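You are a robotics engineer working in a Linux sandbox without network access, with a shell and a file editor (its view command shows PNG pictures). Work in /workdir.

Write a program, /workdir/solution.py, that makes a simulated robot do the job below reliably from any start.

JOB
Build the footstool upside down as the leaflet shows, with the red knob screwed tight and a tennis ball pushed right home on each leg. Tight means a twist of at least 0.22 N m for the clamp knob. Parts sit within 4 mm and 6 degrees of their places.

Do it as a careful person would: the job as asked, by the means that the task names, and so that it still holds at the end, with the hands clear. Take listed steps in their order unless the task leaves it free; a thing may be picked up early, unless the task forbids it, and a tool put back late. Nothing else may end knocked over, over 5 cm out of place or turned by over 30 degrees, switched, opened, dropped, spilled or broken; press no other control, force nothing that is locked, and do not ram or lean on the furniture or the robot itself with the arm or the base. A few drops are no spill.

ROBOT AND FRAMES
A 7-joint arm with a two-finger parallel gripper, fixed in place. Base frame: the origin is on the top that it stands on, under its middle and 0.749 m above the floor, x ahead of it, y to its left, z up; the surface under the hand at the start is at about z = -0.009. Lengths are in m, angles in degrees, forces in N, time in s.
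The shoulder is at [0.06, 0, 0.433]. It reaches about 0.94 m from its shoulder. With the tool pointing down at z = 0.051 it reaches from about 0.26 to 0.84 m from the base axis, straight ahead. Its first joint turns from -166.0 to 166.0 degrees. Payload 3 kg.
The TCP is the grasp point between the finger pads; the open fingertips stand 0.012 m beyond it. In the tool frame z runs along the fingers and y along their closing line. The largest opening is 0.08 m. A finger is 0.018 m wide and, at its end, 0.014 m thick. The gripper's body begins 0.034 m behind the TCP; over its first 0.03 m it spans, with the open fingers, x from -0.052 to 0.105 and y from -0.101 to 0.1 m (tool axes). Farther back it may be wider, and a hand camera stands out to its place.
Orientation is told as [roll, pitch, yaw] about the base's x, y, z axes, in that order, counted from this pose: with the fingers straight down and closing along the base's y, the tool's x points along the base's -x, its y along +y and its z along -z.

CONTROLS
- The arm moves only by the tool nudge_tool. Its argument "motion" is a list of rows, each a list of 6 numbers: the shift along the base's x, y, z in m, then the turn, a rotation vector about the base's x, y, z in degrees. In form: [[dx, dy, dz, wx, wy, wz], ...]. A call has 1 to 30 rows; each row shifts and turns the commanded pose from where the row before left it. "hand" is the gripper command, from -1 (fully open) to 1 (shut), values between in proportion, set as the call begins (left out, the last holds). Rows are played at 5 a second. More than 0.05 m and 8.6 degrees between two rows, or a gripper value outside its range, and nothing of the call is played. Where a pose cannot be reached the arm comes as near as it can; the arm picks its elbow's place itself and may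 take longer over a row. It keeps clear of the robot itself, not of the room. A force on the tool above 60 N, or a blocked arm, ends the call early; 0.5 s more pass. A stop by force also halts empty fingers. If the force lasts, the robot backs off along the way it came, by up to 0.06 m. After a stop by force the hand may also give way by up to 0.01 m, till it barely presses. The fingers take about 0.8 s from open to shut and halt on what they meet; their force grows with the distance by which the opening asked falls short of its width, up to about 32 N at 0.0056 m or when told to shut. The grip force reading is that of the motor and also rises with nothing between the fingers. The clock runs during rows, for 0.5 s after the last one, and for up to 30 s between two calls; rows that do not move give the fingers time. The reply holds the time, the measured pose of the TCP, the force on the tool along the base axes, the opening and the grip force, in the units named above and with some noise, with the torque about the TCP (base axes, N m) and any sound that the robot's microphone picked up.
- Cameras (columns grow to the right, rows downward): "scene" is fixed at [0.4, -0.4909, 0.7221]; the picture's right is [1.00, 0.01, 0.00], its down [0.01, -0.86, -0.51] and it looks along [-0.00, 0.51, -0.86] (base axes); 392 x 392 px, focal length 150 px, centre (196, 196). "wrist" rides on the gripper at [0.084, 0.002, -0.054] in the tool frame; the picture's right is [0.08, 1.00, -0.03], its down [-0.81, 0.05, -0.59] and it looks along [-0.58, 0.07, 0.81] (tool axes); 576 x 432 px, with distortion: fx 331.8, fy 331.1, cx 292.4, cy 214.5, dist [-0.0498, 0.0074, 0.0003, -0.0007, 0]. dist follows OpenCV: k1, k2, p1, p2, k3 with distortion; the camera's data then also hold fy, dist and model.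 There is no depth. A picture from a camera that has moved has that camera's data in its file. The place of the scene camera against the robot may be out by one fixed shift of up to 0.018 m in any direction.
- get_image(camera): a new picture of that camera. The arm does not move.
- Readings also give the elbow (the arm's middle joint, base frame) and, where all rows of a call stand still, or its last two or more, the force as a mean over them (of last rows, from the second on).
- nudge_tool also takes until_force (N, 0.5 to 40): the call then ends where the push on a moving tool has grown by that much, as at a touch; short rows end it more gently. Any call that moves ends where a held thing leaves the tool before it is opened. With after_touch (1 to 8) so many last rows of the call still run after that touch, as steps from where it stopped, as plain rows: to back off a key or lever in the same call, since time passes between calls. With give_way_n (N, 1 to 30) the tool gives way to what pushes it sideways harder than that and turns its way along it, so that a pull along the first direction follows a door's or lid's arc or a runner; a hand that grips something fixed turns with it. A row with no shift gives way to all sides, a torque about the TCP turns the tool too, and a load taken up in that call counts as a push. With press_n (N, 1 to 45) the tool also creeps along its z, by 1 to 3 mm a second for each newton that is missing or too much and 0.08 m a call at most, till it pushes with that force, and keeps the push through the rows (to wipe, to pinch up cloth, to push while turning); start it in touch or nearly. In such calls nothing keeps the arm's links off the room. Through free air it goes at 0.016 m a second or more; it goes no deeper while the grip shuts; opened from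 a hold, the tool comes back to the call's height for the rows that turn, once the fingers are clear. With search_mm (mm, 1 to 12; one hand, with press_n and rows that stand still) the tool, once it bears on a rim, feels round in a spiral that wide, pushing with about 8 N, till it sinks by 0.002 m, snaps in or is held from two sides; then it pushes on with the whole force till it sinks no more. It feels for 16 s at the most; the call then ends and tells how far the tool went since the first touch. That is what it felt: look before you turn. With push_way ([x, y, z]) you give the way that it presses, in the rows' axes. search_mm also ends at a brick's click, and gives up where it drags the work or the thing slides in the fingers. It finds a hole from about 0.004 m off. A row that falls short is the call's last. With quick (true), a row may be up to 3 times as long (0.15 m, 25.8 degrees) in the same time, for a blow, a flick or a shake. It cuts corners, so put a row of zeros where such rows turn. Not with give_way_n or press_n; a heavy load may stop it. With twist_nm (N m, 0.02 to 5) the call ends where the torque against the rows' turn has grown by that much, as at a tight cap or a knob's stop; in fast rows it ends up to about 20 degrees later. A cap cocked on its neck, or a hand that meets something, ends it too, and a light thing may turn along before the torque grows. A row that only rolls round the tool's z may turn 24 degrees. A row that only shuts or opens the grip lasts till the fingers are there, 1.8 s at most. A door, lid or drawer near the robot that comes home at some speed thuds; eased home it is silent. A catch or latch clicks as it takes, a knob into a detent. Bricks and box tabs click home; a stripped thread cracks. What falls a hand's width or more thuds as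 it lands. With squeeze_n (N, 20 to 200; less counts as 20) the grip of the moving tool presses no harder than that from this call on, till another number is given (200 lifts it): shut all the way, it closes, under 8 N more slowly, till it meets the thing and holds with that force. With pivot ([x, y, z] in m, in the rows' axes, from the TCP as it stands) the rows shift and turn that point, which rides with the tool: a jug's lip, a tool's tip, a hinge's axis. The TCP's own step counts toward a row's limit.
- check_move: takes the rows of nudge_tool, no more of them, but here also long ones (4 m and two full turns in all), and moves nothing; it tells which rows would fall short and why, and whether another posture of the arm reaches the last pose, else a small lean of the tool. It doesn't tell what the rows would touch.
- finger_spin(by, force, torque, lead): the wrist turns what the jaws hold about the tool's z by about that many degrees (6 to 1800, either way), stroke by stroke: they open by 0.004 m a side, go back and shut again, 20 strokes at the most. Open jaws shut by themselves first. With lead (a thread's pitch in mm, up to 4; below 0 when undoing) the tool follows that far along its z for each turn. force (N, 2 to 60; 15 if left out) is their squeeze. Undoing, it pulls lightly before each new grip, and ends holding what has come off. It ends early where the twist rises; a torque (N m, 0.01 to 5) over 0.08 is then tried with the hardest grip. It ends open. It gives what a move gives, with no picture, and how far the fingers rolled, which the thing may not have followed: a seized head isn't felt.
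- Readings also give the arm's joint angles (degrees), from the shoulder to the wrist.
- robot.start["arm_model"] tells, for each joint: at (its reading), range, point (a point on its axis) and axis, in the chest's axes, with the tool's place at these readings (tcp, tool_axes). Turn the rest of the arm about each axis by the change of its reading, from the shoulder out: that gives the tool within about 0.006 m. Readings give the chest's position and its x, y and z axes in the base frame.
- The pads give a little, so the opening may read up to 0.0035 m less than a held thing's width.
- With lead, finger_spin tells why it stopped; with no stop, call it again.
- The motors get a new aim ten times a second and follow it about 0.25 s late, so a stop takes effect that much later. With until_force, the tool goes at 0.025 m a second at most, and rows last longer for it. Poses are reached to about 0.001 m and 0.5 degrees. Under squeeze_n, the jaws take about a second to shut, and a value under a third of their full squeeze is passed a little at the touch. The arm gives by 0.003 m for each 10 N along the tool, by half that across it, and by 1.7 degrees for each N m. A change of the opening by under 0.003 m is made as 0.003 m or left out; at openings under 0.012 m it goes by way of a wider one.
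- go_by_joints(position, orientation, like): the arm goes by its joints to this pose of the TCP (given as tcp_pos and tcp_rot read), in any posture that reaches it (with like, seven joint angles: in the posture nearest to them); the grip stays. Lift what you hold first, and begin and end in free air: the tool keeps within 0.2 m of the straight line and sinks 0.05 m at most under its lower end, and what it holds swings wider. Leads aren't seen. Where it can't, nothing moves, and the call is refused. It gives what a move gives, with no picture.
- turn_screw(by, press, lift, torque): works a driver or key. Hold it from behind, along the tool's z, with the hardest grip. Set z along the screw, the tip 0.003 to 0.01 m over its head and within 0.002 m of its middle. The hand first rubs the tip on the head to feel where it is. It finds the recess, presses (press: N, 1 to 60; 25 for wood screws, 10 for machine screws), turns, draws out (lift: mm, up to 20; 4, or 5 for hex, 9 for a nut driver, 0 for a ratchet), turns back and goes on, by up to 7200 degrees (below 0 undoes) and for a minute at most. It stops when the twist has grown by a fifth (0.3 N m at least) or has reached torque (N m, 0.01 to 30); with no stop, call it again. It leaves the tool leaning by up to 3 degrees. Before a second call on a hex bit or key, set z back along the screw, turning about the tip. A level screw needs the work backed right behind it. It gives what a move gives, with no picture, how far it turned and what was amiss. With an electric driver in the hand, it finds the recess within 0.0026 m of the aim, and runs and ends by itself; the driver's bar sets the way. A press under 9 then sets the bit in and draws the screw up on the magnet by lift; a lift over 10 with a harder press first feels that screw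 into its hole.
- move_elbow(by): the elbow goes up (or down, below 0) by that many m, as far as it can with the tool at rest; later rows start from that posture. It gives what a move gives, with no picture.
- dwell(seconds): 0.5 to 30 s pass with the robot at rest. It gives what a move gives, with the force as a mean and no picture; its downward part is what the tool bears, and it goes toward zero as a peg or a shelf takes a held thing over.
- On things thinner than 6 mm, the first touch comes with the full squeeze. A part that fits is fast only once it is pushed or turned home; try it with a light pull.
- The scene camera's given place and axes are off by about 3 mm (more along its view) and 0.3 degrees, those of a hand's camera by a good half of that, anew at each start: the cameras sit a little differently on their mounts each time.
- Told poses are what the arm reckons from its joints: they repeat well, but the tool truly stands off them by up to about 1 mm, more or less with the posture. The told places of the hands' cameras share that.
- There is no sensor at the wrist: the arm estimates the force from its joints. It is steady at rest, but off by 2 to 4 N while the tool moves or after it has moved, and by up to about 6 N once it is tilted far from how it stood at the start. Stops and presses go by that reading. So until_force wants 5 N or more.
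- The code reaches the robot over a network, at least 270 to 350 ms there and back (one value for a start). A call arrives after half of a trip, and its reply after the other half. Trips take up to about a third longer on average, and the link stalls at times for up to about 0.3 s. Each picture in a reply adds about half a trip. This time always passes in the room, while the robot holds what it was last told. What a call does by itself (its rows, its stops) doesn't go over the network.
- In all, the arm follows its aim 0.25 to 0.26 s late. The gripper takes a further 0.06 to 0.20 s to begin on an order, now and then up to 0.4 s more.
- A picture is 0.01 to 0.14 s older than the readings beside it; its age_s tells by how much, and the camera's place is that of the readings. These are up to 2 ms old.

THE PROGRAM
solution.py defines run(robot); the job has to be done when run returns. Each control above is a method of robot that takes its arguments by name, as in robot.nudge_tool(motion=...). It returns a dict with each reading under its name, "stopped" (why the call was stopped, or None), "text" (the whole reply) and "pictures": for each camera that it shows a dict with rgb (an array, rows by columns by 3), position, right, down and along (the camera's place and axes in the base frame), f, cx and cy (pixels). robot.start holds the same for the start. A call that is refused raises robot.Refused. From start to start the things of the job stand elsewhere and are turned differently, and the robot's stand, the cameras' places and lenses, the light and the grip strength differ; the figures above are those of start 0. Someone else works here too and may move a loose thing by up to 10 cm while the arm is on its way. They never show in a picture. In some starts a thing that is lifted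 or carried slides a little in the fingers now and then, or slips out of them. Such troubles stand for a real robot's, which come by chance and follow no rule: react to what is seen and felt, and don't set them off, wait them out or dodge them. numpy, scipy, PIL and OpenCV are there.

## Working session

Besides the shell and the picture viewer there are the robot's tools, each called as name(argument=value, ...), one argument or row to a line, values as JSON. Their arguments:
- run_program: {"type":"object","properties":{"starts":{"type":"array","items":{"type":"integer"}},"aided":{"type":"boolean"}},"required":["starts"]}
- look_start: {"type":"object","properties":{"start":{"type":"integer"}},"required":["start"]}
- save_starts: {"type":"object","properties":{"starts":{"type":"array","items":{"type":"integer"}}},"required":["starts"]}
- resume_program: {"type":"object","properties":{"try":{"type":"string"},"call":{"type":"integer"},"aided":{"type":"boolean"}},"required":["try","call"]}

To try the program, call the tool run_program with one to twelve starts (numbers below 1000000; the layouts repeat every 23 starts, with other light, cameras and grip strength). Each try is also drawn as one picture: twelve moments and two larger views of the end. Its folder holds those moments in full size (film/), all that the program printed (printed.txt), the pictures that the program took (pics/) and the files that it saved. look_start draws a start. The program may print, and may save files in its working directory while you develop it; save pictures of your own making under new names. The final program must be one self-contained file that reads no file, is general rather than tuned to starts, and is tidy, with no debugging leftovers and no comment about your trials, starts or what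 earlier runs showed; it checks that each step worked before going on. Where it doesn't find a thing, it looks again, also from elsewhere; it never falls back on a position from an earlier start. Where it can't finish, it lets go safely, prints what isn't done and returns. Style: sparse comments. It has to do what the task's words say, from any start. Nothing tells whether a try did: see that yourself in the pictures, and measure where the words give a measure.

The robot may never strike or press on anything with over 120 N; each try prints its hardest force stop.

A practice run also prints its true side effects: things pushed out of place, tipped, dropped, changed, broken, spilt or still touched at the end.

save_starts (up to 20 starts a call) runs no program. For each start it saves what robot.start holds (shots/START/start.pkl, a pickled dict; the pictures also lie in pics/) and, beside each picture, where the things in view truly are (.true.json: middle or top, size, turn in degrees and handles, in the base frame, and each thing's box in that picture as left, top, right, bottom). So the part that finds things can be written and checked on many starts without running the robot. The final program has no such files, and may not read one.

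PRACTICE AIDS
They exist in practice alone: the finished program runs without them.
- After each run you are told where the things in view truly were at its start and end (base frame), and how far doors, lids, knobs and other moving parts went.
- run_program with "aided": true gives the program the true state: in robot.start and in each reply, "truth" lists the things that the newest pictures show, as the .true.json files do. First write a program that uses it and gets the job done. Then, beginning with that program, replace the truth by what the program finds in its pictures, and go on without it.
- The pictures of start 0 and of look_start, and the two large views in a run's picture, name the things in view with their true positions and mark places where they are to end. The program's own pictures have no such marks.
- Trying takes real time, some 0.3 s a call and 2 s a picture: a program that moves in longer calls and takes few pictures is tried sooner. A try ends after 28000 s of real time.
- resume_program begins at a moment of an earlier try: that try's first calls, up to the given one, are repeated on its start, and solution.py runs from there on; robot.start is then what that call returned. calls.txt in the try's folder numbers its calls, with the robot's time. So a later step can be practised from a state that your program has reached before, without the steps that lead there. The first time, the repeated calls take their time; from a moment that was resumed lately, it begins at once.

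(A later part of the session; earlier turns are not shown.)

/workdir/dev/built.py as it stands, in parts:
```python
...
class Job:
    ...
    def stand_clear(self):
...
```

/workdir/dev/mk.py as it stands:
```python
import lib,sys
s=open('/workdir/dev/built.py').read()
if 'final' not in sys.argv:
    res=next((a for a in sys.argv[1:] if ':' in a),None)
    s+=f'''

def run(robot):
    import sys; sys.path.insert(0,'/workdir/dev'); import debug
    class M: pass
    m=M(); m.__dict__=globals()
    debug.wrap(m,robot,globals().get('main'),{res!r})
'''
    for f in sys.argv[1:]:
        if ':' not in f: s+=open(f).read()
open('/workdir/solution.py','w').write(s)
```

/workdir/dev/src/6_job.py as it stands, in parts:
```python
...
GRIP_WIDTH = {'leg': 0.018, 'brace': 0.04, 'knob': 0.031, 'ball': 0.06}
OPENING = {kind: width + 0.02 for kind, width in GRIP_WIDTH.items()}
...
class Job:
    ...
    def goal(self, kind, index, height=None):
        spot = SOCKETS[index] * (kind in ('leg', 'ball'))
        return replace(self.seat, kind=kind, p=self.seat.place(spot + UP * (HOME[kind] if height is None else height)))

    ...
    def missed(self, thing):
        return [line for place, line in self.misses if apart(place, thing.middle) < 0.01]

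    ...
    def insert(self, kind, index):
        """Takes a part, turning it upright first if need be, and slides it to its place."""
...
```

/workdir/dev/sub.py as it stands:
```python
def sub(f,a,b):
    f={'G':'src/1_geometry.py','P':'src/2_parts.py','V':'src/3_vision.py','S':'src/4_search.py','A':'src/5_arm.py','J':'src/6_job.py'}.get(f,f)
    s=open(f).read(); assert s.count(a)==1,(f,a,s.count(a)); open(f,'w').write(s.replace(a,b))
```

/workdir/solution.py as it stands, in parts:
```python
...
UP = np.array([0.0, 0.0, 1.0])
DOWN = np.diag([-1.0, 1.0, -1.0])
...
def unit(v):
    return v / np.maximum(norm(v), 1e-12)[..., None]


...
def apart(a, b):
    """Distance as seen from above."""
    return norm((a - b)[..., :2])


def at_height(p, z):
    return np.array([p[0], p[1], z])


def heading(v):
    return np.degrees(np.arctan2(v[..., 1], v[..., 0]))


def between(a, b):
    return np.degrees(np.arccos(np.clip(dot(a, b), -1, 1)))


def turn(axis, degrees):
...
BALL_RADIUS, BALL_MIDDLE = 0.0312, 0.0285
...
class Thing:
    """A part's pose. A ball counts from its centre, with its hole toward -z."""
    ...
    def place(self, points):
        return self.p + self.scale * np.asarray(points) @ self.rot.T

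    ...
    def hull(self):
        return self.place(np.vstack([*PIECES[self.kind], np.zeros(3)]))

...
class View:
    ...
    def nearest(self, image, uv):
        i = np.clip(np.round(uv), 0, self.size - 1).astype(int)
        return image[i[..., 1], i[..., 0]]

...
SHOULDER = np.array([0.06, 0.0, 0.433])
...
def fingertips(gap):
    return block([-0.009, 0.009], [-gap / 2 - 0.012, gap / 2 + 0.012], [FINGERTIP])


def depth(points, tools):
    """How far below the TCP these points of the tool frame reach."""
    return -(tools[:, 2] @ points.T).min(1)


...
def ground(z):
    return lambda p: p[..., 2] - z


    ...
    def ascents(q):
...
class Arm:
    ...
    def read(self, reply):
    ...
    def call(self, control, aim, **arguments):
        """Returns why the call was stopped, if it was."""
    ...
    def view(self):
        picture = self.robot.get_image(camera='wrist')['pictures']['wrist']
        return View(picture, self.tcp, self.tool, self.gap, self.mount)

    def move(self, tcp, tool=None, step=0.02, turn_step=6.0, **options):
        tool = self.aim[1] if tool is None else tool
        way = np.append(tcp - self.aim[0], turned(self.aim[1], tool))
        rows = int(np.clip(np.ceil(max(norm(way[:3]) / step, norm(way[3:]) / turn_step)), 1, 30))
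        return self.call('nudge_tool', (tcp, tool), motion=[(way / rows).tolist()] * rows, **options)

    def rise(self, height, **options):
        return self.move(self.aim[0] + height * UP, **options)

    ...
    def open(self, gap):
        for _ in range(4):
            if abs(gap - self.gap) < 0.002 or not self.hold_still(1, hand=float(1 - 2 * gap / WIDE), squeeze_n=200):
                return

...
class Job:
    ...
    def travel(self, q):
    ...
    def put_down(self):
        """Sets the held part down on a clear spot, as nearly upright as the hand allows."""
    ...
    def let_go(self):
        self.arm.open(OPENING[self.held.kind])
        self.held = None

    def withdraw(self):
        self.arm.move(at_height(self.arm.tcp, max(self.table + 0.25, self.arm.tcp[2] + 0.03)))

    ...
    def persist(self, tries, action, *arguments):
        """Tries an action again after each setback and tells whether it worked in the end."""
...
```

```bash
cd /workdir/dev; python3 - <<'E'
from sub import sub
sub('J',"""        for _ in range(12):
            if arm.load > (15 if arm.snapped else 50) or arm.rise(-min(0.006, (56 - arm.load) / 3500), step=0.003):
""","""        for push in [0.001] + [0.006] * 12:
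            if arm.load > (15 if arm.snapped else 50) or arm.rise(-min(push, (56 - arm.load) / 3500), step=0.003):
""")
sub('J',"""        self.held = None  # in the tool frame
""","""        self.held = None  # in the tool frame
        self.setbacks = 0  # in the present step
""")
sub('J',"""        cost += 300 * np.maximum(self.table + 0.2 - places[:, 2], 0)
""","""        cost += 300 * np.maximum(self.table + 0.2 - places[:, 2], 0)
        cost += min(self.setbacks, 3) * np.cos(np.radians(yaws + 137 * self.setbacks))  # another side for each new try
""")
sub('J',"""        for _ in range(tries):
            try:
                action(*arguments)
                return True
            except Setback as setback:
                print(f'Setback: {setback}.')
""","""        self.setbacks = 0
        while self.setbacks < tries:
            try:
                action(*arguments)
                return True
            except (Setback, ValueError) as setback:
                self.setbacks += 1
                print(f'Setback: {setback}.')
""")
sub('J',"""        tcp, tool = fine.place((tcp - thing.p) @ thing.rot / thing.scale), tool
""","""        tcp = fine.place((tcp - thing.p) @ thing.rot / thing.scale)
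""")
sub('J',"""        best = np.argmin(cost + between(tools @ held.axis, UP) + 100 * np.abs(apart(tcp, SHOULDER) - 0.5) ** 2)
        if not np.isfinite(cost[best]):""","""        i = np.argmin(cost + between(tools @ held.axis, UP) + 100 * (apart(tcp, SHOULDER) - 0.5) ** 2)
        if not np.isfinite(cost[i]):""")
sub('J',"""        self.travel(q[best])
        arm.move(tcp[best] - 0.008 * UP, tools[best], step""","""        self.travel(q[i])
        arm.move(tcp[i] - 0.008 * UP, tools[i], step""")
sub('J',"ways[best, 2]","ways[i, 2]")
sub('J',"""        if self.held and not self.persist(2, self.put_down) and self.held:
            self.arm.move(at_height(self.arm.tcp, self.table), step=0.01, until_force=6)
            self.let_go()
        self.withdraw()
        left""","""        self.persist(2, self.stand_clear)
        left""")
sub('J',"""    def build(self):
""","""    def stand_clear(self):
        if self.held:
            with suppress(Setback):
                self.put_down()
        if self.held:
            self.arm.move(at_height(self.arm.tcp, self.table), step=0.01, until_force=6)
            self.let_go()
        self.withdraw()

    def build(self):
""")
E
python3 mk.py final; cd ..; awk 'length>120{print FILENAME":"FNR": "length}' dev/src/*.py | wc -l; awk 'length>120{print FILENAME":"FNR": "$0}' dev/src/*.py | sed 's/dev.src.//'; python3 - <<'E'
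import ast,re,collections
s=open('/workdir/solution.py').read(); c=collections.Counter(re.findall(r'[A-Za-z_]\w*',s)); t=ast.parse(s)
for n in ast.walk(t):
    if isinstance(n,(ast.FunctionDef,ast.ClassDef)) and c[n.name]<2: print('unused',n.name)
    if isinstance(n,ast.Name) and isinstance(n.ctx,ast.Store) and c[n.id]<2: print('unused',n.id)
    if isinstance(n,ast.Attribute) and isinstance(n.ctx,ast.Store) and c[n.attr]<2: print('unused',n.attr)
    if isinstance(n,ast.FunctionDef):
        st={x.id for x in ast.walk(n) if isinstance(x,ast.Name) and isinstance(x.ctx,ast.Store)}|{a.arg for a in n.args.args}; ld={x.id for x in ast.walk(n) if isinstance(x,ast.Name) and isinstance(x.ctx,ast.Load)}
        if st-ld-{'_','self'}: print('unused in',n.name,st-ld-{'_','self'})
E
```

```text
14
4_search.py:168:             colour, ground = (view.nearest(image, uv[shown]) for image in (view.rgb, cv2.medianBlur(view.rgb.astype('u1'), 9)))
5_arm.py:134:     """For each way (TCP places under one attitude) the cost of its best posture, and that posture at its first place."""
5_arm.py:158:         return np.inf if clear.min() < min(clear[0], clear[-1], 0.008) - 0.004 else 2000 * np.max(wanted - clear, initial=0)
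5_arm.py:168:         return [(0.3 * len(way) + 30 * z * z + sum(map(crowding, way, way[1:])) / 4, way) for way, z in zip(ways, heights)]
5_arm.py:171:     for (up, first), (down, last) in sorted(product(ascents(start), ascents(goal)), key=lambda pair: pair[0][0] + pair[1][0]):
5_arm.py:257:         return self.call('go_by_joints', (tcp, tool), position=tcp.tolist(), orientation=orientation.tolist(), like=q.tolist())
6_job.py:69:         self.loose.insert(0, Thing(thing.kind, at_height(thing.middle, self.table + BALL_MIDDLE * (thing.kind == 'ball'))))
6_job.py:73:         if self.held and (self.arm.gap < 0.55 * GRIP_WIDTH[self.held.kind] or 'left the tool' in str(self.arm.reply['stopped'])):
6_job.py:209:                 guess = replace(guess, rot=guess.rot @ turn(2, -90 * np.round(heading(guess.rot[:, 0] @ self.seat.rot) / 90)))
6_job.py:227:             found = [t for t in found if t.kind == kind and all(apart(t.middle, other.middle) > 0.015 for other in parts[1:])]
6_job.py:248:             others = [self.seat] + [self.goal(*step) for step in self.placed if step not in ((kind, index), ('brace', 0))]
6_job.py:286:         tcp = thing.place(np.outer(heights, UP)) + short * unit(SHOULDER - thing.p) - 0.002 * (kind == 'ball') * tools[:, :, 2]
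6_job.py:287:         lift = np.maximum(thing.hull[:, 2].min() + depth(fingertips(OPENING[kind]), tools) - tcp[:, 2], 0) * (kind != 'brace')
6_job.py:304:             cost += 200 * np.abs(tools[:, 2, 1]) ** 3 + sum(8 * (tools[:, :, 1] @ line) ** 2 for line in self.missed(thing))
```

```bash
cd /workdir/dev; grep -c setbacks src/6_job.py; python3 - <<'E'
from sub import sub
sub('S',"""            colour, ground = (view.nearest(image, uv[shown]) for image in (view.rgb, cv2.medianBlur(view.rgb.astype('u1'), 9)))
""","""            colour = view.nearest(view.rgb, uv[shown])
            plain = view.nearest(cv2.medianBlur(view.rgb.astype('u1'), 9), uv[shown])
""")
sub('S',"(ground[:, 2] + 30.0)","(plain[:, 2] + 30.0)")
sub('A',"the cost of its best posture, and that posture at its first place.","the cost of its best posture, and that posture at its start.")
sub('A',"""        return np.inf if clear.min() < min(clear[0], clear[-1], 0.008) - 0.004 else 2000 * np.max(wanted - clear, initial=0)
""","""        blocked = clear.min() < min(clear[0], clear[-1], 0.008) - 0.004
        return np.inf if blocked else 2000 * np.max(wanted - clear, initial=0)
""")
sub('A',"""        return [(0.3 * len(way) + 30 * z * z + sum(map(crowding, way, way[1:])) / 4, way) for way, z in zip(ways, heights)]
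""","""        return [(0.3 * len(way) + 30 * z * z + sum(map(crowding, way, way[1:])) / 4, way)
                for way, z in zip(ways, heights)]
""")
sub('A',"""    for (up, first), (down, last) in sorted(product(ascents(start), ascents(goal)), key=lambda pair: pair[0][0] + pair[1][0]):
""","""    pairs = sorted(product(ascents(start), ascents(goal)), key=lambda pair: pair[0][0] + pair[1][0])
    for (up, first), (down, last) in pairs:
""")
sub('A',"""        orientation = Rotation.from_matrix(tool @ DOWN).as_euler('xyz', degrees=True)
        return self.call('go_by_joints', (tcp, tool), position=tcp.tolist(), orientation=orientation.tolist(), like=q.tolist())
""","""        angles = Rotation.from_matrix(tool @ DOWN).as_euler('xyz', degrees=True).tolist()
        return self.call('go_by_joints', (tcp, tool), position=tcp.tolist(), orientation=angles, like=q.tolist())
""")
sub('J',"""        self.loose.insert(0, Thing(thing.kind, at_height(thing.middle, self.table + BALL_MIDDLE * (thing.kind == 'ball'))))
""","""        below = at_height(thing.middle, self.table + BALL_MIDDLE * (thing.kind == 'ball'))
        self.loose.insert(0, Thing(thing.kind, below))
""")
sub('J',"""        if self.held and (self.arm.gap < 0.55 * GRIP_WIDTH[self.held.kind] or 'left the tool' in str(self.arm.reply['stopped'])):
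""","""        gone = 'left the tool' in str(self.arm.reply['stopped'])
        if self.held and (gone or self.arm.gap < 0.55 * GRIP_WIDTH[self.held.kind]):
""")
sub('J',"""                guess = replace(guess, rot=guess.rot @ turn(2, -90 * np.round(heading(guess.rot[:, 0] @ self.seat.rot) / 90)))
""","""                quarters = np.round(heading(guess.rot[:, 0] @ self.seat.rot) / 90)
                guess = replace(guess, rot=guess.rot @ turn(2, -90 * quarters))
""")
sub('J',"""            found = [t for t in found if t.kind == kind and all(apart(t.middle, other.middle) > 0.015 for other in parts[1:])]
""","""            found = [t for t in found if t.kind == kind and all(apart(t.middle, p.middle) > 0.015 for p in parts[1:])]
""")
sub('J',"""            others = [self.seat] + [self.goal(*step) for step in self.placed if step not in ((kind, index), ('brace', 0))]
""","""            others = [self.seat] + [self.goal(*s) for s in self.placed if s not in ((kind, index), ('brace', 0))]
""")
sub('J',"""        tcp = thing.place(np.outer(heights, UP)) + short * unit(SHOULDER - thing.p) - 0.002 * (kind == 'ball') * tools[:, :, 2]
        lift = np.maximum(thing.hull[:, 2].min() + depth(fingertips(OPENING[kind]), tools) - tcp[:, 2], 0) * (kind != 'brace')
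""","""        tcp = thing.place(np.outer(heights, UP)) + short * unit(SHOULDER - thing.p)
        tcp -= 0.002 * (kind == 'ball') * tools[:, :, 2]
        lowest = thing.hull[:, 2].min() + depth(fingertips(OPENING[kind]), tools)
        lift = np.maximum(lowest - tcp[:, 2], 0) * (kind != 'brace')
""")
sub('J',"""            cost += 200 * np.abs(tools[:, 2, 1]) ** 3 + sum(8 * (tools[:, :, 1] @ line) ** 2 for line in self.missed(thing))
""","""            cost += 200 * np.abs(tools[:, 2, 1]) ** 3
            cost += sum(8 * (tools[:, :, 1] @ line) ** 2 for line in self.missed(thing))
""")
E
python3 mk.py final; cp ../solution.py ../tmp/final_045.py; python3 mk.py; python3 -c "import lib"
```

```text
5
```

run_program(
  starts=[38,230,231,233,234,235,236,237,240,242,243,244],
  aided=true,
)

```text
start 38: the program ran to its end; ended at 905 s after 308 calls; force stops 0; side effects: none; picture: runs/045_start38/film.png
truly, at the start (base frame, m): footstool leg middle [0.624, 0.096, 0.081], turned -76.0 degrees; footstool leg middle [0.165, -0.416, 0.081], turned 30.0 degrees; footstool leg middle [0.578, 0.043, 0.081], turned -1.0 degrees; footstool leg middle [0.11, -0.46, 0.081], turned -173.0 degrees; cross brace middle [0.064, -0.308, 0.009], turned 132.0 degrees; tennis ball middle [0.548, 0.137, 0.032], turned -170.0 degrees; tennis ball middle [0.481, 0.063, 0.032], turned 143.0 degrees; tennis ball middle [0.473, 0.204, 0.032], turned 118.0 degrees; tennis ball middle [0.406, 0.129, 0.032], turned 121.0 degrees; tennis ball tray middle [0.503, 0.11, 0.011], turned -132.0 degrees; footstool leaflet middle [0.686, -0.067, 0.123], turned -135.0 degrees; footstool seat middle [0.315, -0.117, 0.065], turned -136.0 degrees
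truly, at the end (base frame, m): footstool leg middle [0.396, -0.149, 0.101], turned -144.0 degrees; footstool leg middle [0.348, -0.029, 0.101], turned 102.0 degrees; footstool leg middle [0.276, -0.198, 0.101], turned -50.0 degrees; footstool leg middle [0.228, -0.078, 0.101], turned -151.0 degrees; cross brace middle [0.312, -0.114, 0.114], turned 112.0 degrees; tennis ball middle [0.548, 0.137, 0.032], turned -170.0 degrees; tennis ball middle [0.481, 0.063, 0.032], turned 143.0 degrees; tennis ball middle [0.473, 0.204, 0.032], turned 118.0 degrees; tennis ball middle [0.406, 0.129, 0.032], turned 121.0 degrees; clamp knob middle [0.312, -0.113, 0.133], turned -107.0 degrees; footstool seat middle [0.312, -0.113, 0.065], turned -158.0 degrees

start 230: the program ran to its end; ended at 962 s after 363 calls; force stops 0; side effects: none; picture: runs/045_start230/film.png
truly, at the start (base frame, m): footstool leg middle [0.622, 0.117, 0.07], turned -122.0 degrees; footstool leg middle [0.162, -0.327, 0.07], turned 3.0 degrees; footstool leg middle [0.553, 0.06, 0.07], turned 29.0 degrees; footstool leg middle [0.134, -0.416, 0.07], turned -45.0 degrees; cross brace middle [0.042, -0.302, 0.002], turned -37.0 degrees; tennis ball middle [0.549, 0.154, 0.024], turned -107.0 degrees; tennis ball middle [0.488, 0.082, 0.024], turned -140.0 degrees; tennis ball middle [0.477, 0.214, 0.024], turned -16.0 degrees; tennis ball middle [0.416, 0.142, 0.024], turned 2.0 degrees; clamp knob middle [0.235, -0.367, 0.002], turned 16.0 degrees; tennis ball tray middle [0.508, 0.127, 0.005], turned -130.0 degrees
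truly, at the end (base frame, m): footstool leg middle [0.38, -0.188, 0.089], turned -176.0 degrees; footstool leg middle [0.433, -0.078, 0.089], turned -32.0 degrees; footstool leg middle [0.27, -0.136, 0.089], turned -97.0 degrees; footstool leg middle [0.322, -0.025, 0.089], turned -22.0 degrees; cross brace middle [0.351, -0.106, 0.101], turned -26.0 degrees; tennis ball middle [0.381, -0.188, 0.14], turned 168.0 degrees; tennis ball middle [0.322, -0.025, 0.14], turned -156.0 degrees; tennis ball middle [0.27, -0.136, 0.14], turned 149.0 degrees; tennis ball middle [0.433, -0.078, 0.14], turned -62.0 degrees; clamp knob middle [0.351, -0.107, 0.119], turned -18.0 degrees; footstool seat middle [0.351, -0.107, 0.055], turned 155.0 degrees; footstool leaflet middle [0.701, -0.032, 0.118], turned -132.0 degrees; brace tray middle [0.076, -0.317, 0.005], turned -114.0 degrees; tennis ball tray middle [0.508, 0.127, 0.005], turned -130.0 degrees

start 231: the program did not end by itself; ended at 33 s after 27 calls; force stops 0; side effects: none; picture: runs/045_start231/film.png
truly, at the start (base frame, m): footstool leg middle [0.415, 0.46, 0.081], turned -80.0 degrees; footstool leg middle [0.343, -0.223, 0.081], turned -151.0 degrees; footstool leg middle [0.415, 0.39, 0.081], turned 158.0 degrees; footstool leg middle [0.342, -0.293, 0.081], turned -135.0 degrees; cross brace middle [0.223, -0.21, 0.009], turned 93.0 degrees; tennis ball middle [0.33, 0.44, 0.032], turned 114.0 degrees; tennis ball middle [0.33, 0.341, 0.032], turned 152.0 degrees; tennis ball middle [0.23, 0.44, 0.032], turned 132.0 degrees; tennis ball middle [0.23, 0.341, 0.032], turned 83.0 degrees; clamp knob middle [0.426, -0.181, 0.009], turned 150.0 degrees; footstool leaflet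 middle [0.569, 0.393, 0.125], turned -93.0 degrees; tennis ball tray middle [0.315, 0.39, 0.012], turned -90.0 degrees; footstool seat middle [0.314, 0.12, 0.066], turned -108.0 degrees
truly, at the end (base frame, m): footstool leg middle [0.415, 0.46, 0.081], turned -80.0 degrees; footstool leg middle [0.343, -0.223, 0.081], turned -151.0 degrees; footstool leg middle [0.415, 0.39, 0.081], turned 158.0 degrees; footstool leg middle [0.342, -0.293, 0.081], turned -135.0 degrees; cross brace middle [0.223, -0.21, 0.009], turned 93.0 degrees; tennis ball middle [0.33, 0.44, 0.032], turned 114.0 degrees; tennis ball middle [0.33, 0.341, 0.032], turned 152.0 degrees; tennis ball middle [0.23, 0.44, 0.032], turned 132.0 degrees; tennis ball middle [0.23, 0.341, 0.032], turned 83.0 degrees; clamp knob middle [0.426, -0.181, 0.009], turned 150.0 degrees

start 233: the program ran to its end; ended at 1113 s after 451 calls; force stops 0; side effects: none; picture: runs/045_start233/film.png
truly, at the start (base frame, m): footstool leg middle [0.636, 0.086, 0.069], turned 47.0 degrees; footstool leg middle [0.36, 0.605, 0.069], turned -112.0 degrees; footstool leg middle [0.606, 0.144, 0.069], turned 9.0 degrees; footstool leg middle [0.321, 0.656, 0.069], turned 119.0 degrees; cross brace middle [0.47, 0.672, 0.002], turned -58.0 degrees; tennis ball middle [0.697, 0.14, 0.023], turned -91.0 degrees; tennis ball middle [0.654, 0.221, 0.023], turned 160.0 degrees; tennis ball middle [0.779, 0.183, 0.023], turned 15.0 degrees; tennis ball middle [0.736, 0.265, 0.023], turned 173.0 degrees; footstool leaflet middle [0.492, 0.04, 0.118], turned 121.0 degrees; tennis ball tray middle [0.688, 0.187, 0.004], turned 118.0 degrees; footstool seat middle [0.542, 0.422, 0.054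], turned 116.0 degrees
truly, at the end (base frame, m): footstool leg middle [0.46, 0.45, 0.087], turned 111.0 degrees; footstool leg middle [0.511, 0.341, 0.087], turned -159.0 degrees; footstool leg middle [0.569, 0.5, 0.087], turned 4.0 degrees; footstool leg middle [0.62, 0.391, 0.087], turned 112.0 degrees; cross brace middle [0.54, 0.42, 0.099], turned -65.0 degrees; tennis ball middle [0.46, 0.45, 0.138], turned -53.0 degrees; tennis ball middle [0.569, 0.5, 0.138], turned -156.0 degrees; tennis ball middle [0.62, 0.391, 0.138], turned 60.0 degrees; tennis ball middle [0.51, 0.341, 0.138], turned -134.0 degrees; clamp knob middle [0.54, 0.42, 0.117], turned -39.0 degrees; footstool seat middle [0.54, 0.42, 0.054], turned 115.0 degrees; tennis ball tray middle [0.688, 0.187, 0.004], turned 118.0 degrees; footstool leaflet middle [0.492, 0.04, 0.118], turned 121.0 degrees; brace tray middle [0.437, 0.665, 0.004], turned 127.0 degrees

start 234: the program ran to its end; ended at 897 s after 337 calls; force stops 0; side effects: none; picture: runs/045_start234/film.png
truly, at the start (base frame, m): footstool leg middle [0.793, 0.375, 0.077], turned 35.0 degrees; footstool leg middle [0.349, -0.132, 0.077], turned -17.0 degrees; footstool leg middle [0.752, 0.321, 0.077], turned 29.0 degrees; footstool leg middle [0.3, -0.209, 0.077], turned -82.0 degrees; cross brace middle [0.268, -0.062, 0.008], turned -50.0 degrees; tennis ball middle [0.716, 0.409, 0.03], turned 18.0 degrees; tennis ball middle [0.658, 0.332, 0.03], turned 48.0 degrees; tennis ball middle [0.673, 0.477, 0.03], turned 135.0 degrees; tennis ball middle [0.581, 0.39, 0.03], turned -147.0 degrees; clamp knob middle [0.402, -0.106, 0.012], turned 82.0 degrees
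truly, at the end (base frame, m): footstool leg middle [0.59, 0.124, 0.096], turned 21.0 degrees; footstool leg middle [0.537, 0.238, 0.097], turned 77.0 degrees; footstool leg middle [0.477, 0.071, 0.097], turned 17.0 degrees; footstool leg middle [0.424, 0.184, 0.097], turned -17.0 degrees; cross brace middle [0.508, 0.154, 0.109], turned 25.0 degrees; tennis ball middle [0.477, 0.071, 0.149], turned 82.0 degrees; tennis ball middle [0.424, 0.184, 0.149], turned 13.0 degrees; tennis ball middle [0.59, 0.124, 0.149], turned 170.0 degrees; tennis ball middle [0.537, 0.238, 0.149], turned -128.0 degrees; clamp knob middle [0.507, 0.154, 0.128], turned 180.0 degrees; footstool seat middle [0.507, 0.154, 0.063], turned -155.0 degrees; footstool leaflet middle [0.885, 0.229, 0.124], turned -129.0 degrees; tennis ball tray middle [0.676, 0.38, 0.011], turned -127.0 degrees

start 235: the program ran to its end; ended at 919 s after 345 calls; force stops 0; side effects: none; picture: runs/045_start235/film.png
truly, at the start (base frame, m): footstool leg middle [0.331, 0.624, 0.081], turned -124.0 degrees; footstool leg middle [0.441, 0.026, 0.081], turned 72.0 degrees; footstool leg middle [0.341, 0.555, 0.081], turned -39.0 degrees; footstool leg middle [0.482, -0.03, 0.081], turned 115.0 degrees; cross brace middle [0.325, -0.045, 0.01], turned 133.0 degrees; tennis ball middle [0.25, 0.592, 0.033], turned -131.0 degrees; tennis ball middle [0.265, 0.494, 0.033], turned 37.0 degrees; tennis ball middle [0.171, 0.715, 0.029], turned -88.0 degrees; tennis ball middle [0.167, 0.479, 0.033], turned -168.0 degrees; clamp knob middle [0.403, 0.05, 0.013], turned 66.0 degrees; footstool seat middle [0.306, 0.279, 0.066], turned -116.0 degrees; brace tray middle [0.361,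 -0.033, 0.012], turned -54.0 degrees
truly, at the end (base frame, m): footstool leg middle [0.393, 0.309, 0.101], turned 170.0 degrees; footstool leg middle [0.277, 0.365, 0.101], turned 66.0 degrees; footstool leg middle [0.336, 0.193, 0.101], turned -75.0 degrees; footstool leg middle [0.221, 0.249, 0.101], turned -1.0 degrees; cross brace middle [0.306, 0.279, 0.114], turned 154.0 degrees; tennis ball middle [0.336, 0.193, 0.155], turned -167.0 degrees; tennis ball middle [0.221, 0.249, 0.155], turned -44.0 degrees; tennis ball middle [0.393, 0.31, 0.155], turned -94.0 degrees; tennis ball middle [0.277, 0.365, 0.155], turned -106.0 degrees; clamp knob middle [0.306, 0.279, 0.133], turned -63.0 degrees; footstool seat middle [0.306, 0.279, 0.066], turned -116.0 degrees; footstool leaflet middle [0.489, 0.598, 0.125], turned -83.0 degrees; tennis ball tray middle [0.243, 0.54, 0.012], turned -82.0 degrees; brace tray middle [0.361, -0.033, 0.012], turned -54.0 degrees

start 236: the program ran to its end; ended at 914 s after 382 calls; force stops 0; side effects: fs brace was dropped, not set down; picture: runs/045_start236/film.png
truly, at the start (base frame, m): footstool leg middle [0.79, 0.207, 0.073], turned -20.0 degrees; footstool leg middle [0.09, 0.245, 0.073], turned 108.0 degrees; footstool leg middle [0.725, 0.206, 0.073], turned 135.0 degrees; footstool leg middle [0.061, 0.274, 0.073], turned 98.0 degrees; cross brace middle [0.18, 0.341, 0.006], turned -143.0 degrees; tennis ball middle [0.771, 0.285, 0.027], turned 9.0 degrees; tennis ball middle [0.678, 0.284, 0.027], turned 89.0 degrees; tennis ball middle [0.769, 0.377, 0.027], turned -175.0 degrees; tennis ball middle [0.677, 0.376, 0.027], turned 140.0 degrees; clamp knob middle [0.19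, 0.207, 0.009], turned -42.0 degrees; brace tray middle [0.164, 0.318, 0.009], turned 148.0 degrees; footstool seat middle [0.457, 0.267, 0.059], turned -118.0 degrees
truly, at the end (base frame, m): footstool leg middle [0.539, 0.292, 0.091], turned -8.0 degrees; footstool leg middle [0.376, 0.243, 0.091], turned 69.0 degrees; footstool leg middle [0.481, 0.186, 0.091], turned -174.0 degrees; footstool leg middle [0.433, 0.349, 0.091], turned 20.0 degrees; cross brace middle [0.451, 0.28, 0.173], turned 148.0 degrees; tennis ball middle [0.771, 0.285, 0.027], turned 9.0 degrees; tennis ball middle [0.678, 0.284, 0.027], turned 89.0 degrees; tennis ball middle [0.769, 0.377, 0.027], turned -175.0 degrees; tennis ball middle [0.677, 0.376, 0.027], turned 140.0 degrees; clamp knob middle [0.19, 0.208, 0.009], turned -42.0 degrees

start 237: the program ran to its end; ended at 955 s after 400 calls; force stops 0; side effects: none; picture: runs/045_start237/film.png
truly, at the start (base frame, m): footstool leg middle [0.618, 0.115, 0.074], turned -165.0 degrees; footstool leg middle [0.218, -0.381, 0.074], turned 106.0 degrees; footstool leg middle [0.567, 0.068, 0.074], turned 112.0 degrees; footstool leg middle [0.176, -0.437, 0.074], turned 125.0 degrees; cross brace middle [0.099, -0.298, 0.003], turned -37.0 degrees; tennis ball middle [0.547, 0.164, 0.025], turned 126.0 degrees; tennis ball middle [0.473, 0.097, 0.025], turned -100.0 degrees; tennis ball middle [0.48, 0.237, 0.025], turned 80.0 degrees; tennis ball middle [0.406, 0.17, 0.025], turned -43.0 degrees; clamp knob middle [0.244, -0.328, 0.006], turned -169.0 degrees; tennis ball tray middle [0.5, 0.142, 0.005], turned -138.0 degrees; footstool leaflet middle [0.699, -0.021, 0.12], turned -131.0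 degrees
truly, at the end (base frame, m): footstool leg middle [0.449, -0.138, 0.094], turned 135.0 degrees; footstool leg middle [0.385, -0.026, 0.094], turned -136.0 degrees; footstool leg middle [0.337, -0.202, 0.094], turned 83.0 degrees; footstool leg middle [0.273, -0.089, 0.094], turned 175.0 degrees; cross brace middle [0.361, -0.113, 0.107], turned 30.0 degrees; tennis ball middle [0.449, -0.138, 0.148], turned 56.0 degrees; tennis ball middle [0.273, -0.089, 0.148], turned -151.0 degrees; tennis ball middle [0.337, -0.202, 0.148], turned -50.0 degrees; tennis ball middle [0.385, -0.026, 0.148], turned -104.0 degrees; clamp knob middle [0.361, -0.114, 0.126], turned 110.0 degrees; footstool seat middle [0.361, -0.114, 0.059], turned -150.0 degrees; footstool leaflet middle [0.7, -0.02, 0.12], turned -131.0 degrees; tennis ball tray middle [0.499, 0.143, 0.005], turned -138.0 degrees

start 240: the program ran to its end; ended at 1137 s after 529 calls; force stops 0; side effects: none; picture: runs/045_start240/film.png
truly, at the start (base frame, m): footstool leg middle [0.577, 0.337, 0.074], turned 101.0 degrees; footstool leg middle [-0.021, 0.66, 0.074], turned 49.0 degrees; footstool leg middle [0.522, 0.375, 0.074], turned 82.0 degrees; footstool leg middle [-0.081, 0.69, 0.074], turned -13.0 degrees; cross brace middle [0.038, 0.767, 0.006], turned -108.0 degrees; tennis ball middle [0.607, 0.415, 0.028], turned 171.0 degrees; tennis ball middle [0.528, 0.468, 0.028], turned -19.0 degrees; tennis ball middle [0.66, 0.493, 0.028], turned 92.0 degrees; tennis ball middle [0.582, 0.546, 0.028], turned -117.0 degrees; clamp knob middle [0.037, 0.619, 0.009], turned -138.0 degrees; footstool leaflet middle [0.428, 0.256, 0.118], turned 148.0 degrees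; tennis ball tray middle [0.575, 0.453, 0.008], turned 146.0 degrees
truly, at the end (base frame, m): footstool leg middle [0.227, 0.649, 0.093], turned 174.0 degrees; footstool leg middle [0.348, 0.674, 0.093], turned 72.0 degrees; footstool leg middle [0.374, 0.554, 0.093], turned -23.0 degrees; cross brace middle [0.301, 0.602, 0.105], turned -168.0 degrees; tennis ball middle [0.227, 0.649, 0.145], turned 173.0 degrees; tennis ball middle [0.348, 0.674, 0.145], turned -17.0 degrees; tennis ball middle [0.374, 0.554, 0.145], turned 163.0 degrees; tennis ball middle [0.253, 0.528, 0.145], turned -35.0 degrees; clamp knob middle [0.301, 0.601, 0.124], turned -178.0 degrees; footstool seat middle [0.301, 0.601, 0.059], turned -168.0 degrees; tennis ball tray middle [0.575, 0.452, 0.008], turned 146.0 degrees; footstool leaflet middle [0.428, 0.256, 0.118], turned 148.0 degrees

start 242: the program ran to its end; ended at 847 s after 320 calls; force stops 0; side effects: none; picture: runs/045_start242/film.png
truly, at the start (base frame, m): footstool leg middle [0.693, 0.077, 0.081], turned -38.0 degrees; footstool leg middle [0.283, 0.637, 0.081], turned 144.0 degrees; footstool leg middle [0.652, 0.133, 0.081], turned -24.0 degrees; footstool leg middle [0.264, 0.704, 0.081], turned 159.0 degrees; cross brace middle [0.397, 0.657, 0.009], turned -77.0 degrees; tennis ball middle [0.749, 0.143, 0.032], turned -131.0 degrees; tennis ball middle [0.69, 0.223, 0.032], turned -162.0 degrees; tennis ball middle [0.83, 0.202, 0.032], turned 29.0 degrees; tennis ball middle [0.771, 0.282, 0.032], turned 126.0 degrees; clamp knob middle [0.291, 0.546, 0.013], turned -149.0 degrees; footstool leaflet middle [0.545, 0.02, 0.124], turned 128.0 degrees; footstool seat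 middle [0.543, 0.387, 0.065], turned 85.0 degrees; tennis ball tray middle [0.732, 0.192, 0.012], turned 126.0 degrees
truly, at the end (base frame, m): footstool leg middle [0.474, 0.328, 0.101], turned 19.0 degrees; footstool leg middle [0.603, 0.317, 0.101], turned 119.0 degrees; footstool leg middle [0.485, 0.457, 0.101], turned -19.0 degrees; footstool leg middle [0.614, 0.446, 0.101], turned 124.0 degrees; cross brace middle [0.544, 0.387, 0.113], turned -95.0 degrees; tennis ball middle [0.474, 0.328, 0.155], turned -146.0 degrees; tennis ball middle [0.485, 0.457, 0.155], turned -127.0 degrees; tennis ball middle [0.614, 0.446, 0.155], turned 54.0 degrees; tennis ball middle [0.603, 0.317, 0.155], turned 91.0 degrees; clamp knob middle [0.544, 0.387, 0.133], turned -60.0 degrees; footstool seat middle [0.544, 0.387, 0.065], turned 85.0 degrees; tennis ball tray middle [0.732, 0.193, 0.012], turned 126.0 degrees; brace tray middle [0.379, 0.667, 0.012], turned 106.0 degrees

start 243: the program ran to its end; ended at 848 s after 317 calls; force stops 0; side effects: none; picture: runs/045_start243/film.png
truly, at the start (base frame, m): footstool leg middle [0.82, 0.283, 0.075], turned -71.0 degrees; footstool leg middle [0.364, -0.158, 0.075], turned 174.0 degrees; footstool leg middle [0.773, 0.235, 0.075], turned -58.0 degrees; footstool leg middle [0.319, -0.209, 0.075], turned 52.0 degrees; cross brace middle [0.264, -0.069, 0.006], turned -139.0 degrees; tennis ball middle [0.749, 0.327, 0.028], turned -169.0 degrees; tennis ball middle [0.681, 0.259, 0.028], turned -88.0 degrees; tennis ball middle [0.681, 0.395, 0.028], turned 40.0 degrees; tennis ball middle [0.613, 0.327, 0.028], turned -179.0 degrees; clamp knob middle [0.397, -0.126, 0.009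], turned -65.0 degrees; footstool seat middle [0.512, 0.081, 0.06], turned -151.0 degrees; tennis ball tray middle [0.705, 0.303, 0.008], turned -135.0 degrees; brace tray middle [0.292, -0.095, 0.008], turned -132.0 degrees
truly, at the end (base frame, m): footstool leg middle [0.596, 0.056, 0.094], turned -82.0 degrees; footstool leg middle [0.427, 0.106, 0.094], turned -156.0 degrees; footstool leg middle [0.537, 0.166, 0.094], turned 171.0 degrees; cross brace middle [0.512, 0.081, 0.106], turned -151.0 degrees; tennis ball middle [0.596, 0.056, 0.147], turned -142.0 degrees; tennis ball middle [0.427, 0.106, 0.147], turned -28.0 degrees; tennis ball middle [0.487, -0.004, 0.147], turned 48.0 degrees; tennis ball middle [0.537, 0.166, 0.147], turned -160.0 degrees; clamp knob middle [0.511, 0.081, 0.125], turned -176.0 degrees; footstool seat middle [0.511, 0.081, 0.06], turned -151.0 degrees; footstool leaflet middle [0.883, 0.129, 0.119], turned -134.0 degrees; tennis ball tray middle [0.705, 0.303, 0.008], turned -135.0 degrees; brace tray middle [0.292, -0.094, 0.008], turned -132.0 degrees

start 244: the program ran to its end; ended at 884 s after 338 calls; force stops 0; side effects: none; picture: runs/045_start244/film.png
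truly, at the start (base frame, m): footstool leg middle [0.632, 0.093, 0.08], turned 123.0 degrees; footstool leg middle [0.15, -0.436, 0.08], turned 108.0 degrees; footstool leg middle [0.587, 0.044, 0.08], turned 148.0 degrees; footstool leg middle [0.093, -0.472, 0.08], turned 150.0 degrees; cross brace middle [0.085, -0.319, 0.011], turned -62.0 degrees; tennis ball middle [0.559, 0.134, 0.033], turned -111.0 degrees; tennis ball middle [0.494, 0.064, 0.033], turned 167.0 degrees; tennis ball middle [0.489, 0.199, 0.033], turned -56.0 degrees; tennis ball middle [0.424, 0.129, 0.033], turned -141.0 degrees; clamp knob middle [0.221, -0.395, 0.014], turned -47.0 degrees; footstool seat middle [0.319, -0.097, 0.065], turned -152.0 degrees; footstool leaflet middle [0.7, -0.062, 0.132], turned -136.0 degrees; tennis ball tray middle [0.516, 0.109, 0.013], turned -133.0 degrees
truly, at the end (base frame, m): footstool leg middle [0.321, -0.184, 0.099], turned 8.0 degrees; footstool leg middle [0.434, -0.13, 0.099], turned 33.0 degrees; footstool leg middle [0.268, -0.071, 0.099], turned 59.0 degrees; footstool leg middle [0.38, -0.017, 0.099], turned 125.0 degrees; cross brace middle [0.35, -0.101, 0.112], turned -155.0 degrees; tennis ball middle [0.434, -0.13, 0.152], turned -145.0 degrees; tennis ball middle [0.268, -0.071, 0.152], turned -157.0 degrees; tennis ball middle [0.321, -0.184, 0.152], turned -60.0 degrees; tennis ball middle [0.38, -0.017, 0.152], turned -148.0 degrees; clamp knob middle [0.351, -0.1, 0.13], turned -175.0 degrees; footstool seat middle [0.351, -0.1, 0.065], turned 115.0 degrees; footstool leaflet middle [0.701, -0.062, 0.132], turned -136.0 degrees; tennis ball tray middle [0.517, 0.109, 0.013], turned -133.0 degrees
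```

```bash
cd /workdir/dev; python3 ev.py 045
```

```text
== 045_start230 #51 findseat; #86 got leg tilt 0.2/0 pitch 20; #207 findseat; #247 TIGHT True [0.31, 0.66, 0.72]; #285 got ball tilt 0.0/0 pitch 20 x2; #363 The footstool is built.
== 045_start231 
== 045_start233 #170 stuck x5; #196 putdown; #202 the knob did not go on.; #271 TIGHT False [-0.03, 0.02, 0.02]; #332 TIGHT True [0.08, 0.07, 0.32, 0.31]; #451 The footstool is built.
== 045_start234 #223 TIGHT True [0.22, 0.48, 0.59]; #337 The footstool is built.
== 045_start235 #225 TIGHT True [0.25, 0.39, 0.52]; #345 The footstool is built.
== 045_start236 #74 got leg tilt 0.3/0 pitch 30; #134 REAL SLIP; #140 findseat; #146 the brace is not in its place.; #183 the brace is nowhere to be seen. x6; #382 Not done: brace, knob, ball 1, ball 2, ball 3, ball 4.
== 045_start237 #52 findseat; #86 got leg tilt 0.3/0 pitch 30; #287 TIGHT True [0.23, 0.39, 0.3, 0.25, 0.21, 0.29, 0.47]; #323 got ball tilt 0.0/0 pitch 30; #400 The footstool is built.
== 045_start240 #274 TIGHT False [0.21, 0.3, 0.45, 0.27, 0.24, 0.29, 0.27]; #372 TIGHT False [0.26, 0.21, 0.19, 0.16, 0.19, 0.2, 0.2]; #417 TIGHT True [0.29, 0.43, 0.39]; #529 The footstool is built.
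== 045_start242 #206 TIGHT True [0.39, 0.43]; #320 The footstool is built.
== 045_start243 #206 TIGHT True [0.38, 0.69]; #317 The footstool is built.
== 045_start244 #52 findseat; #87 got leg tilt 0.2/0 pitch 30; #225 TIGHT True [0.32, 0.33]; #264 got ball tilt 0.0/0 pitch 30; #338 The footstool is built.
== 045_start38 #52 findseat; #87 got leg tilt 0.5/0 pitch 30; #202 findseat; #242 TIGHT False [0.02, 0.03, 0.05]; #254 there is no clear way. x2; #266 findseat; #271 there is no clear way. x6; #308 Not done: knob, ball 1, ball 2, ball 3, ball 4.
```

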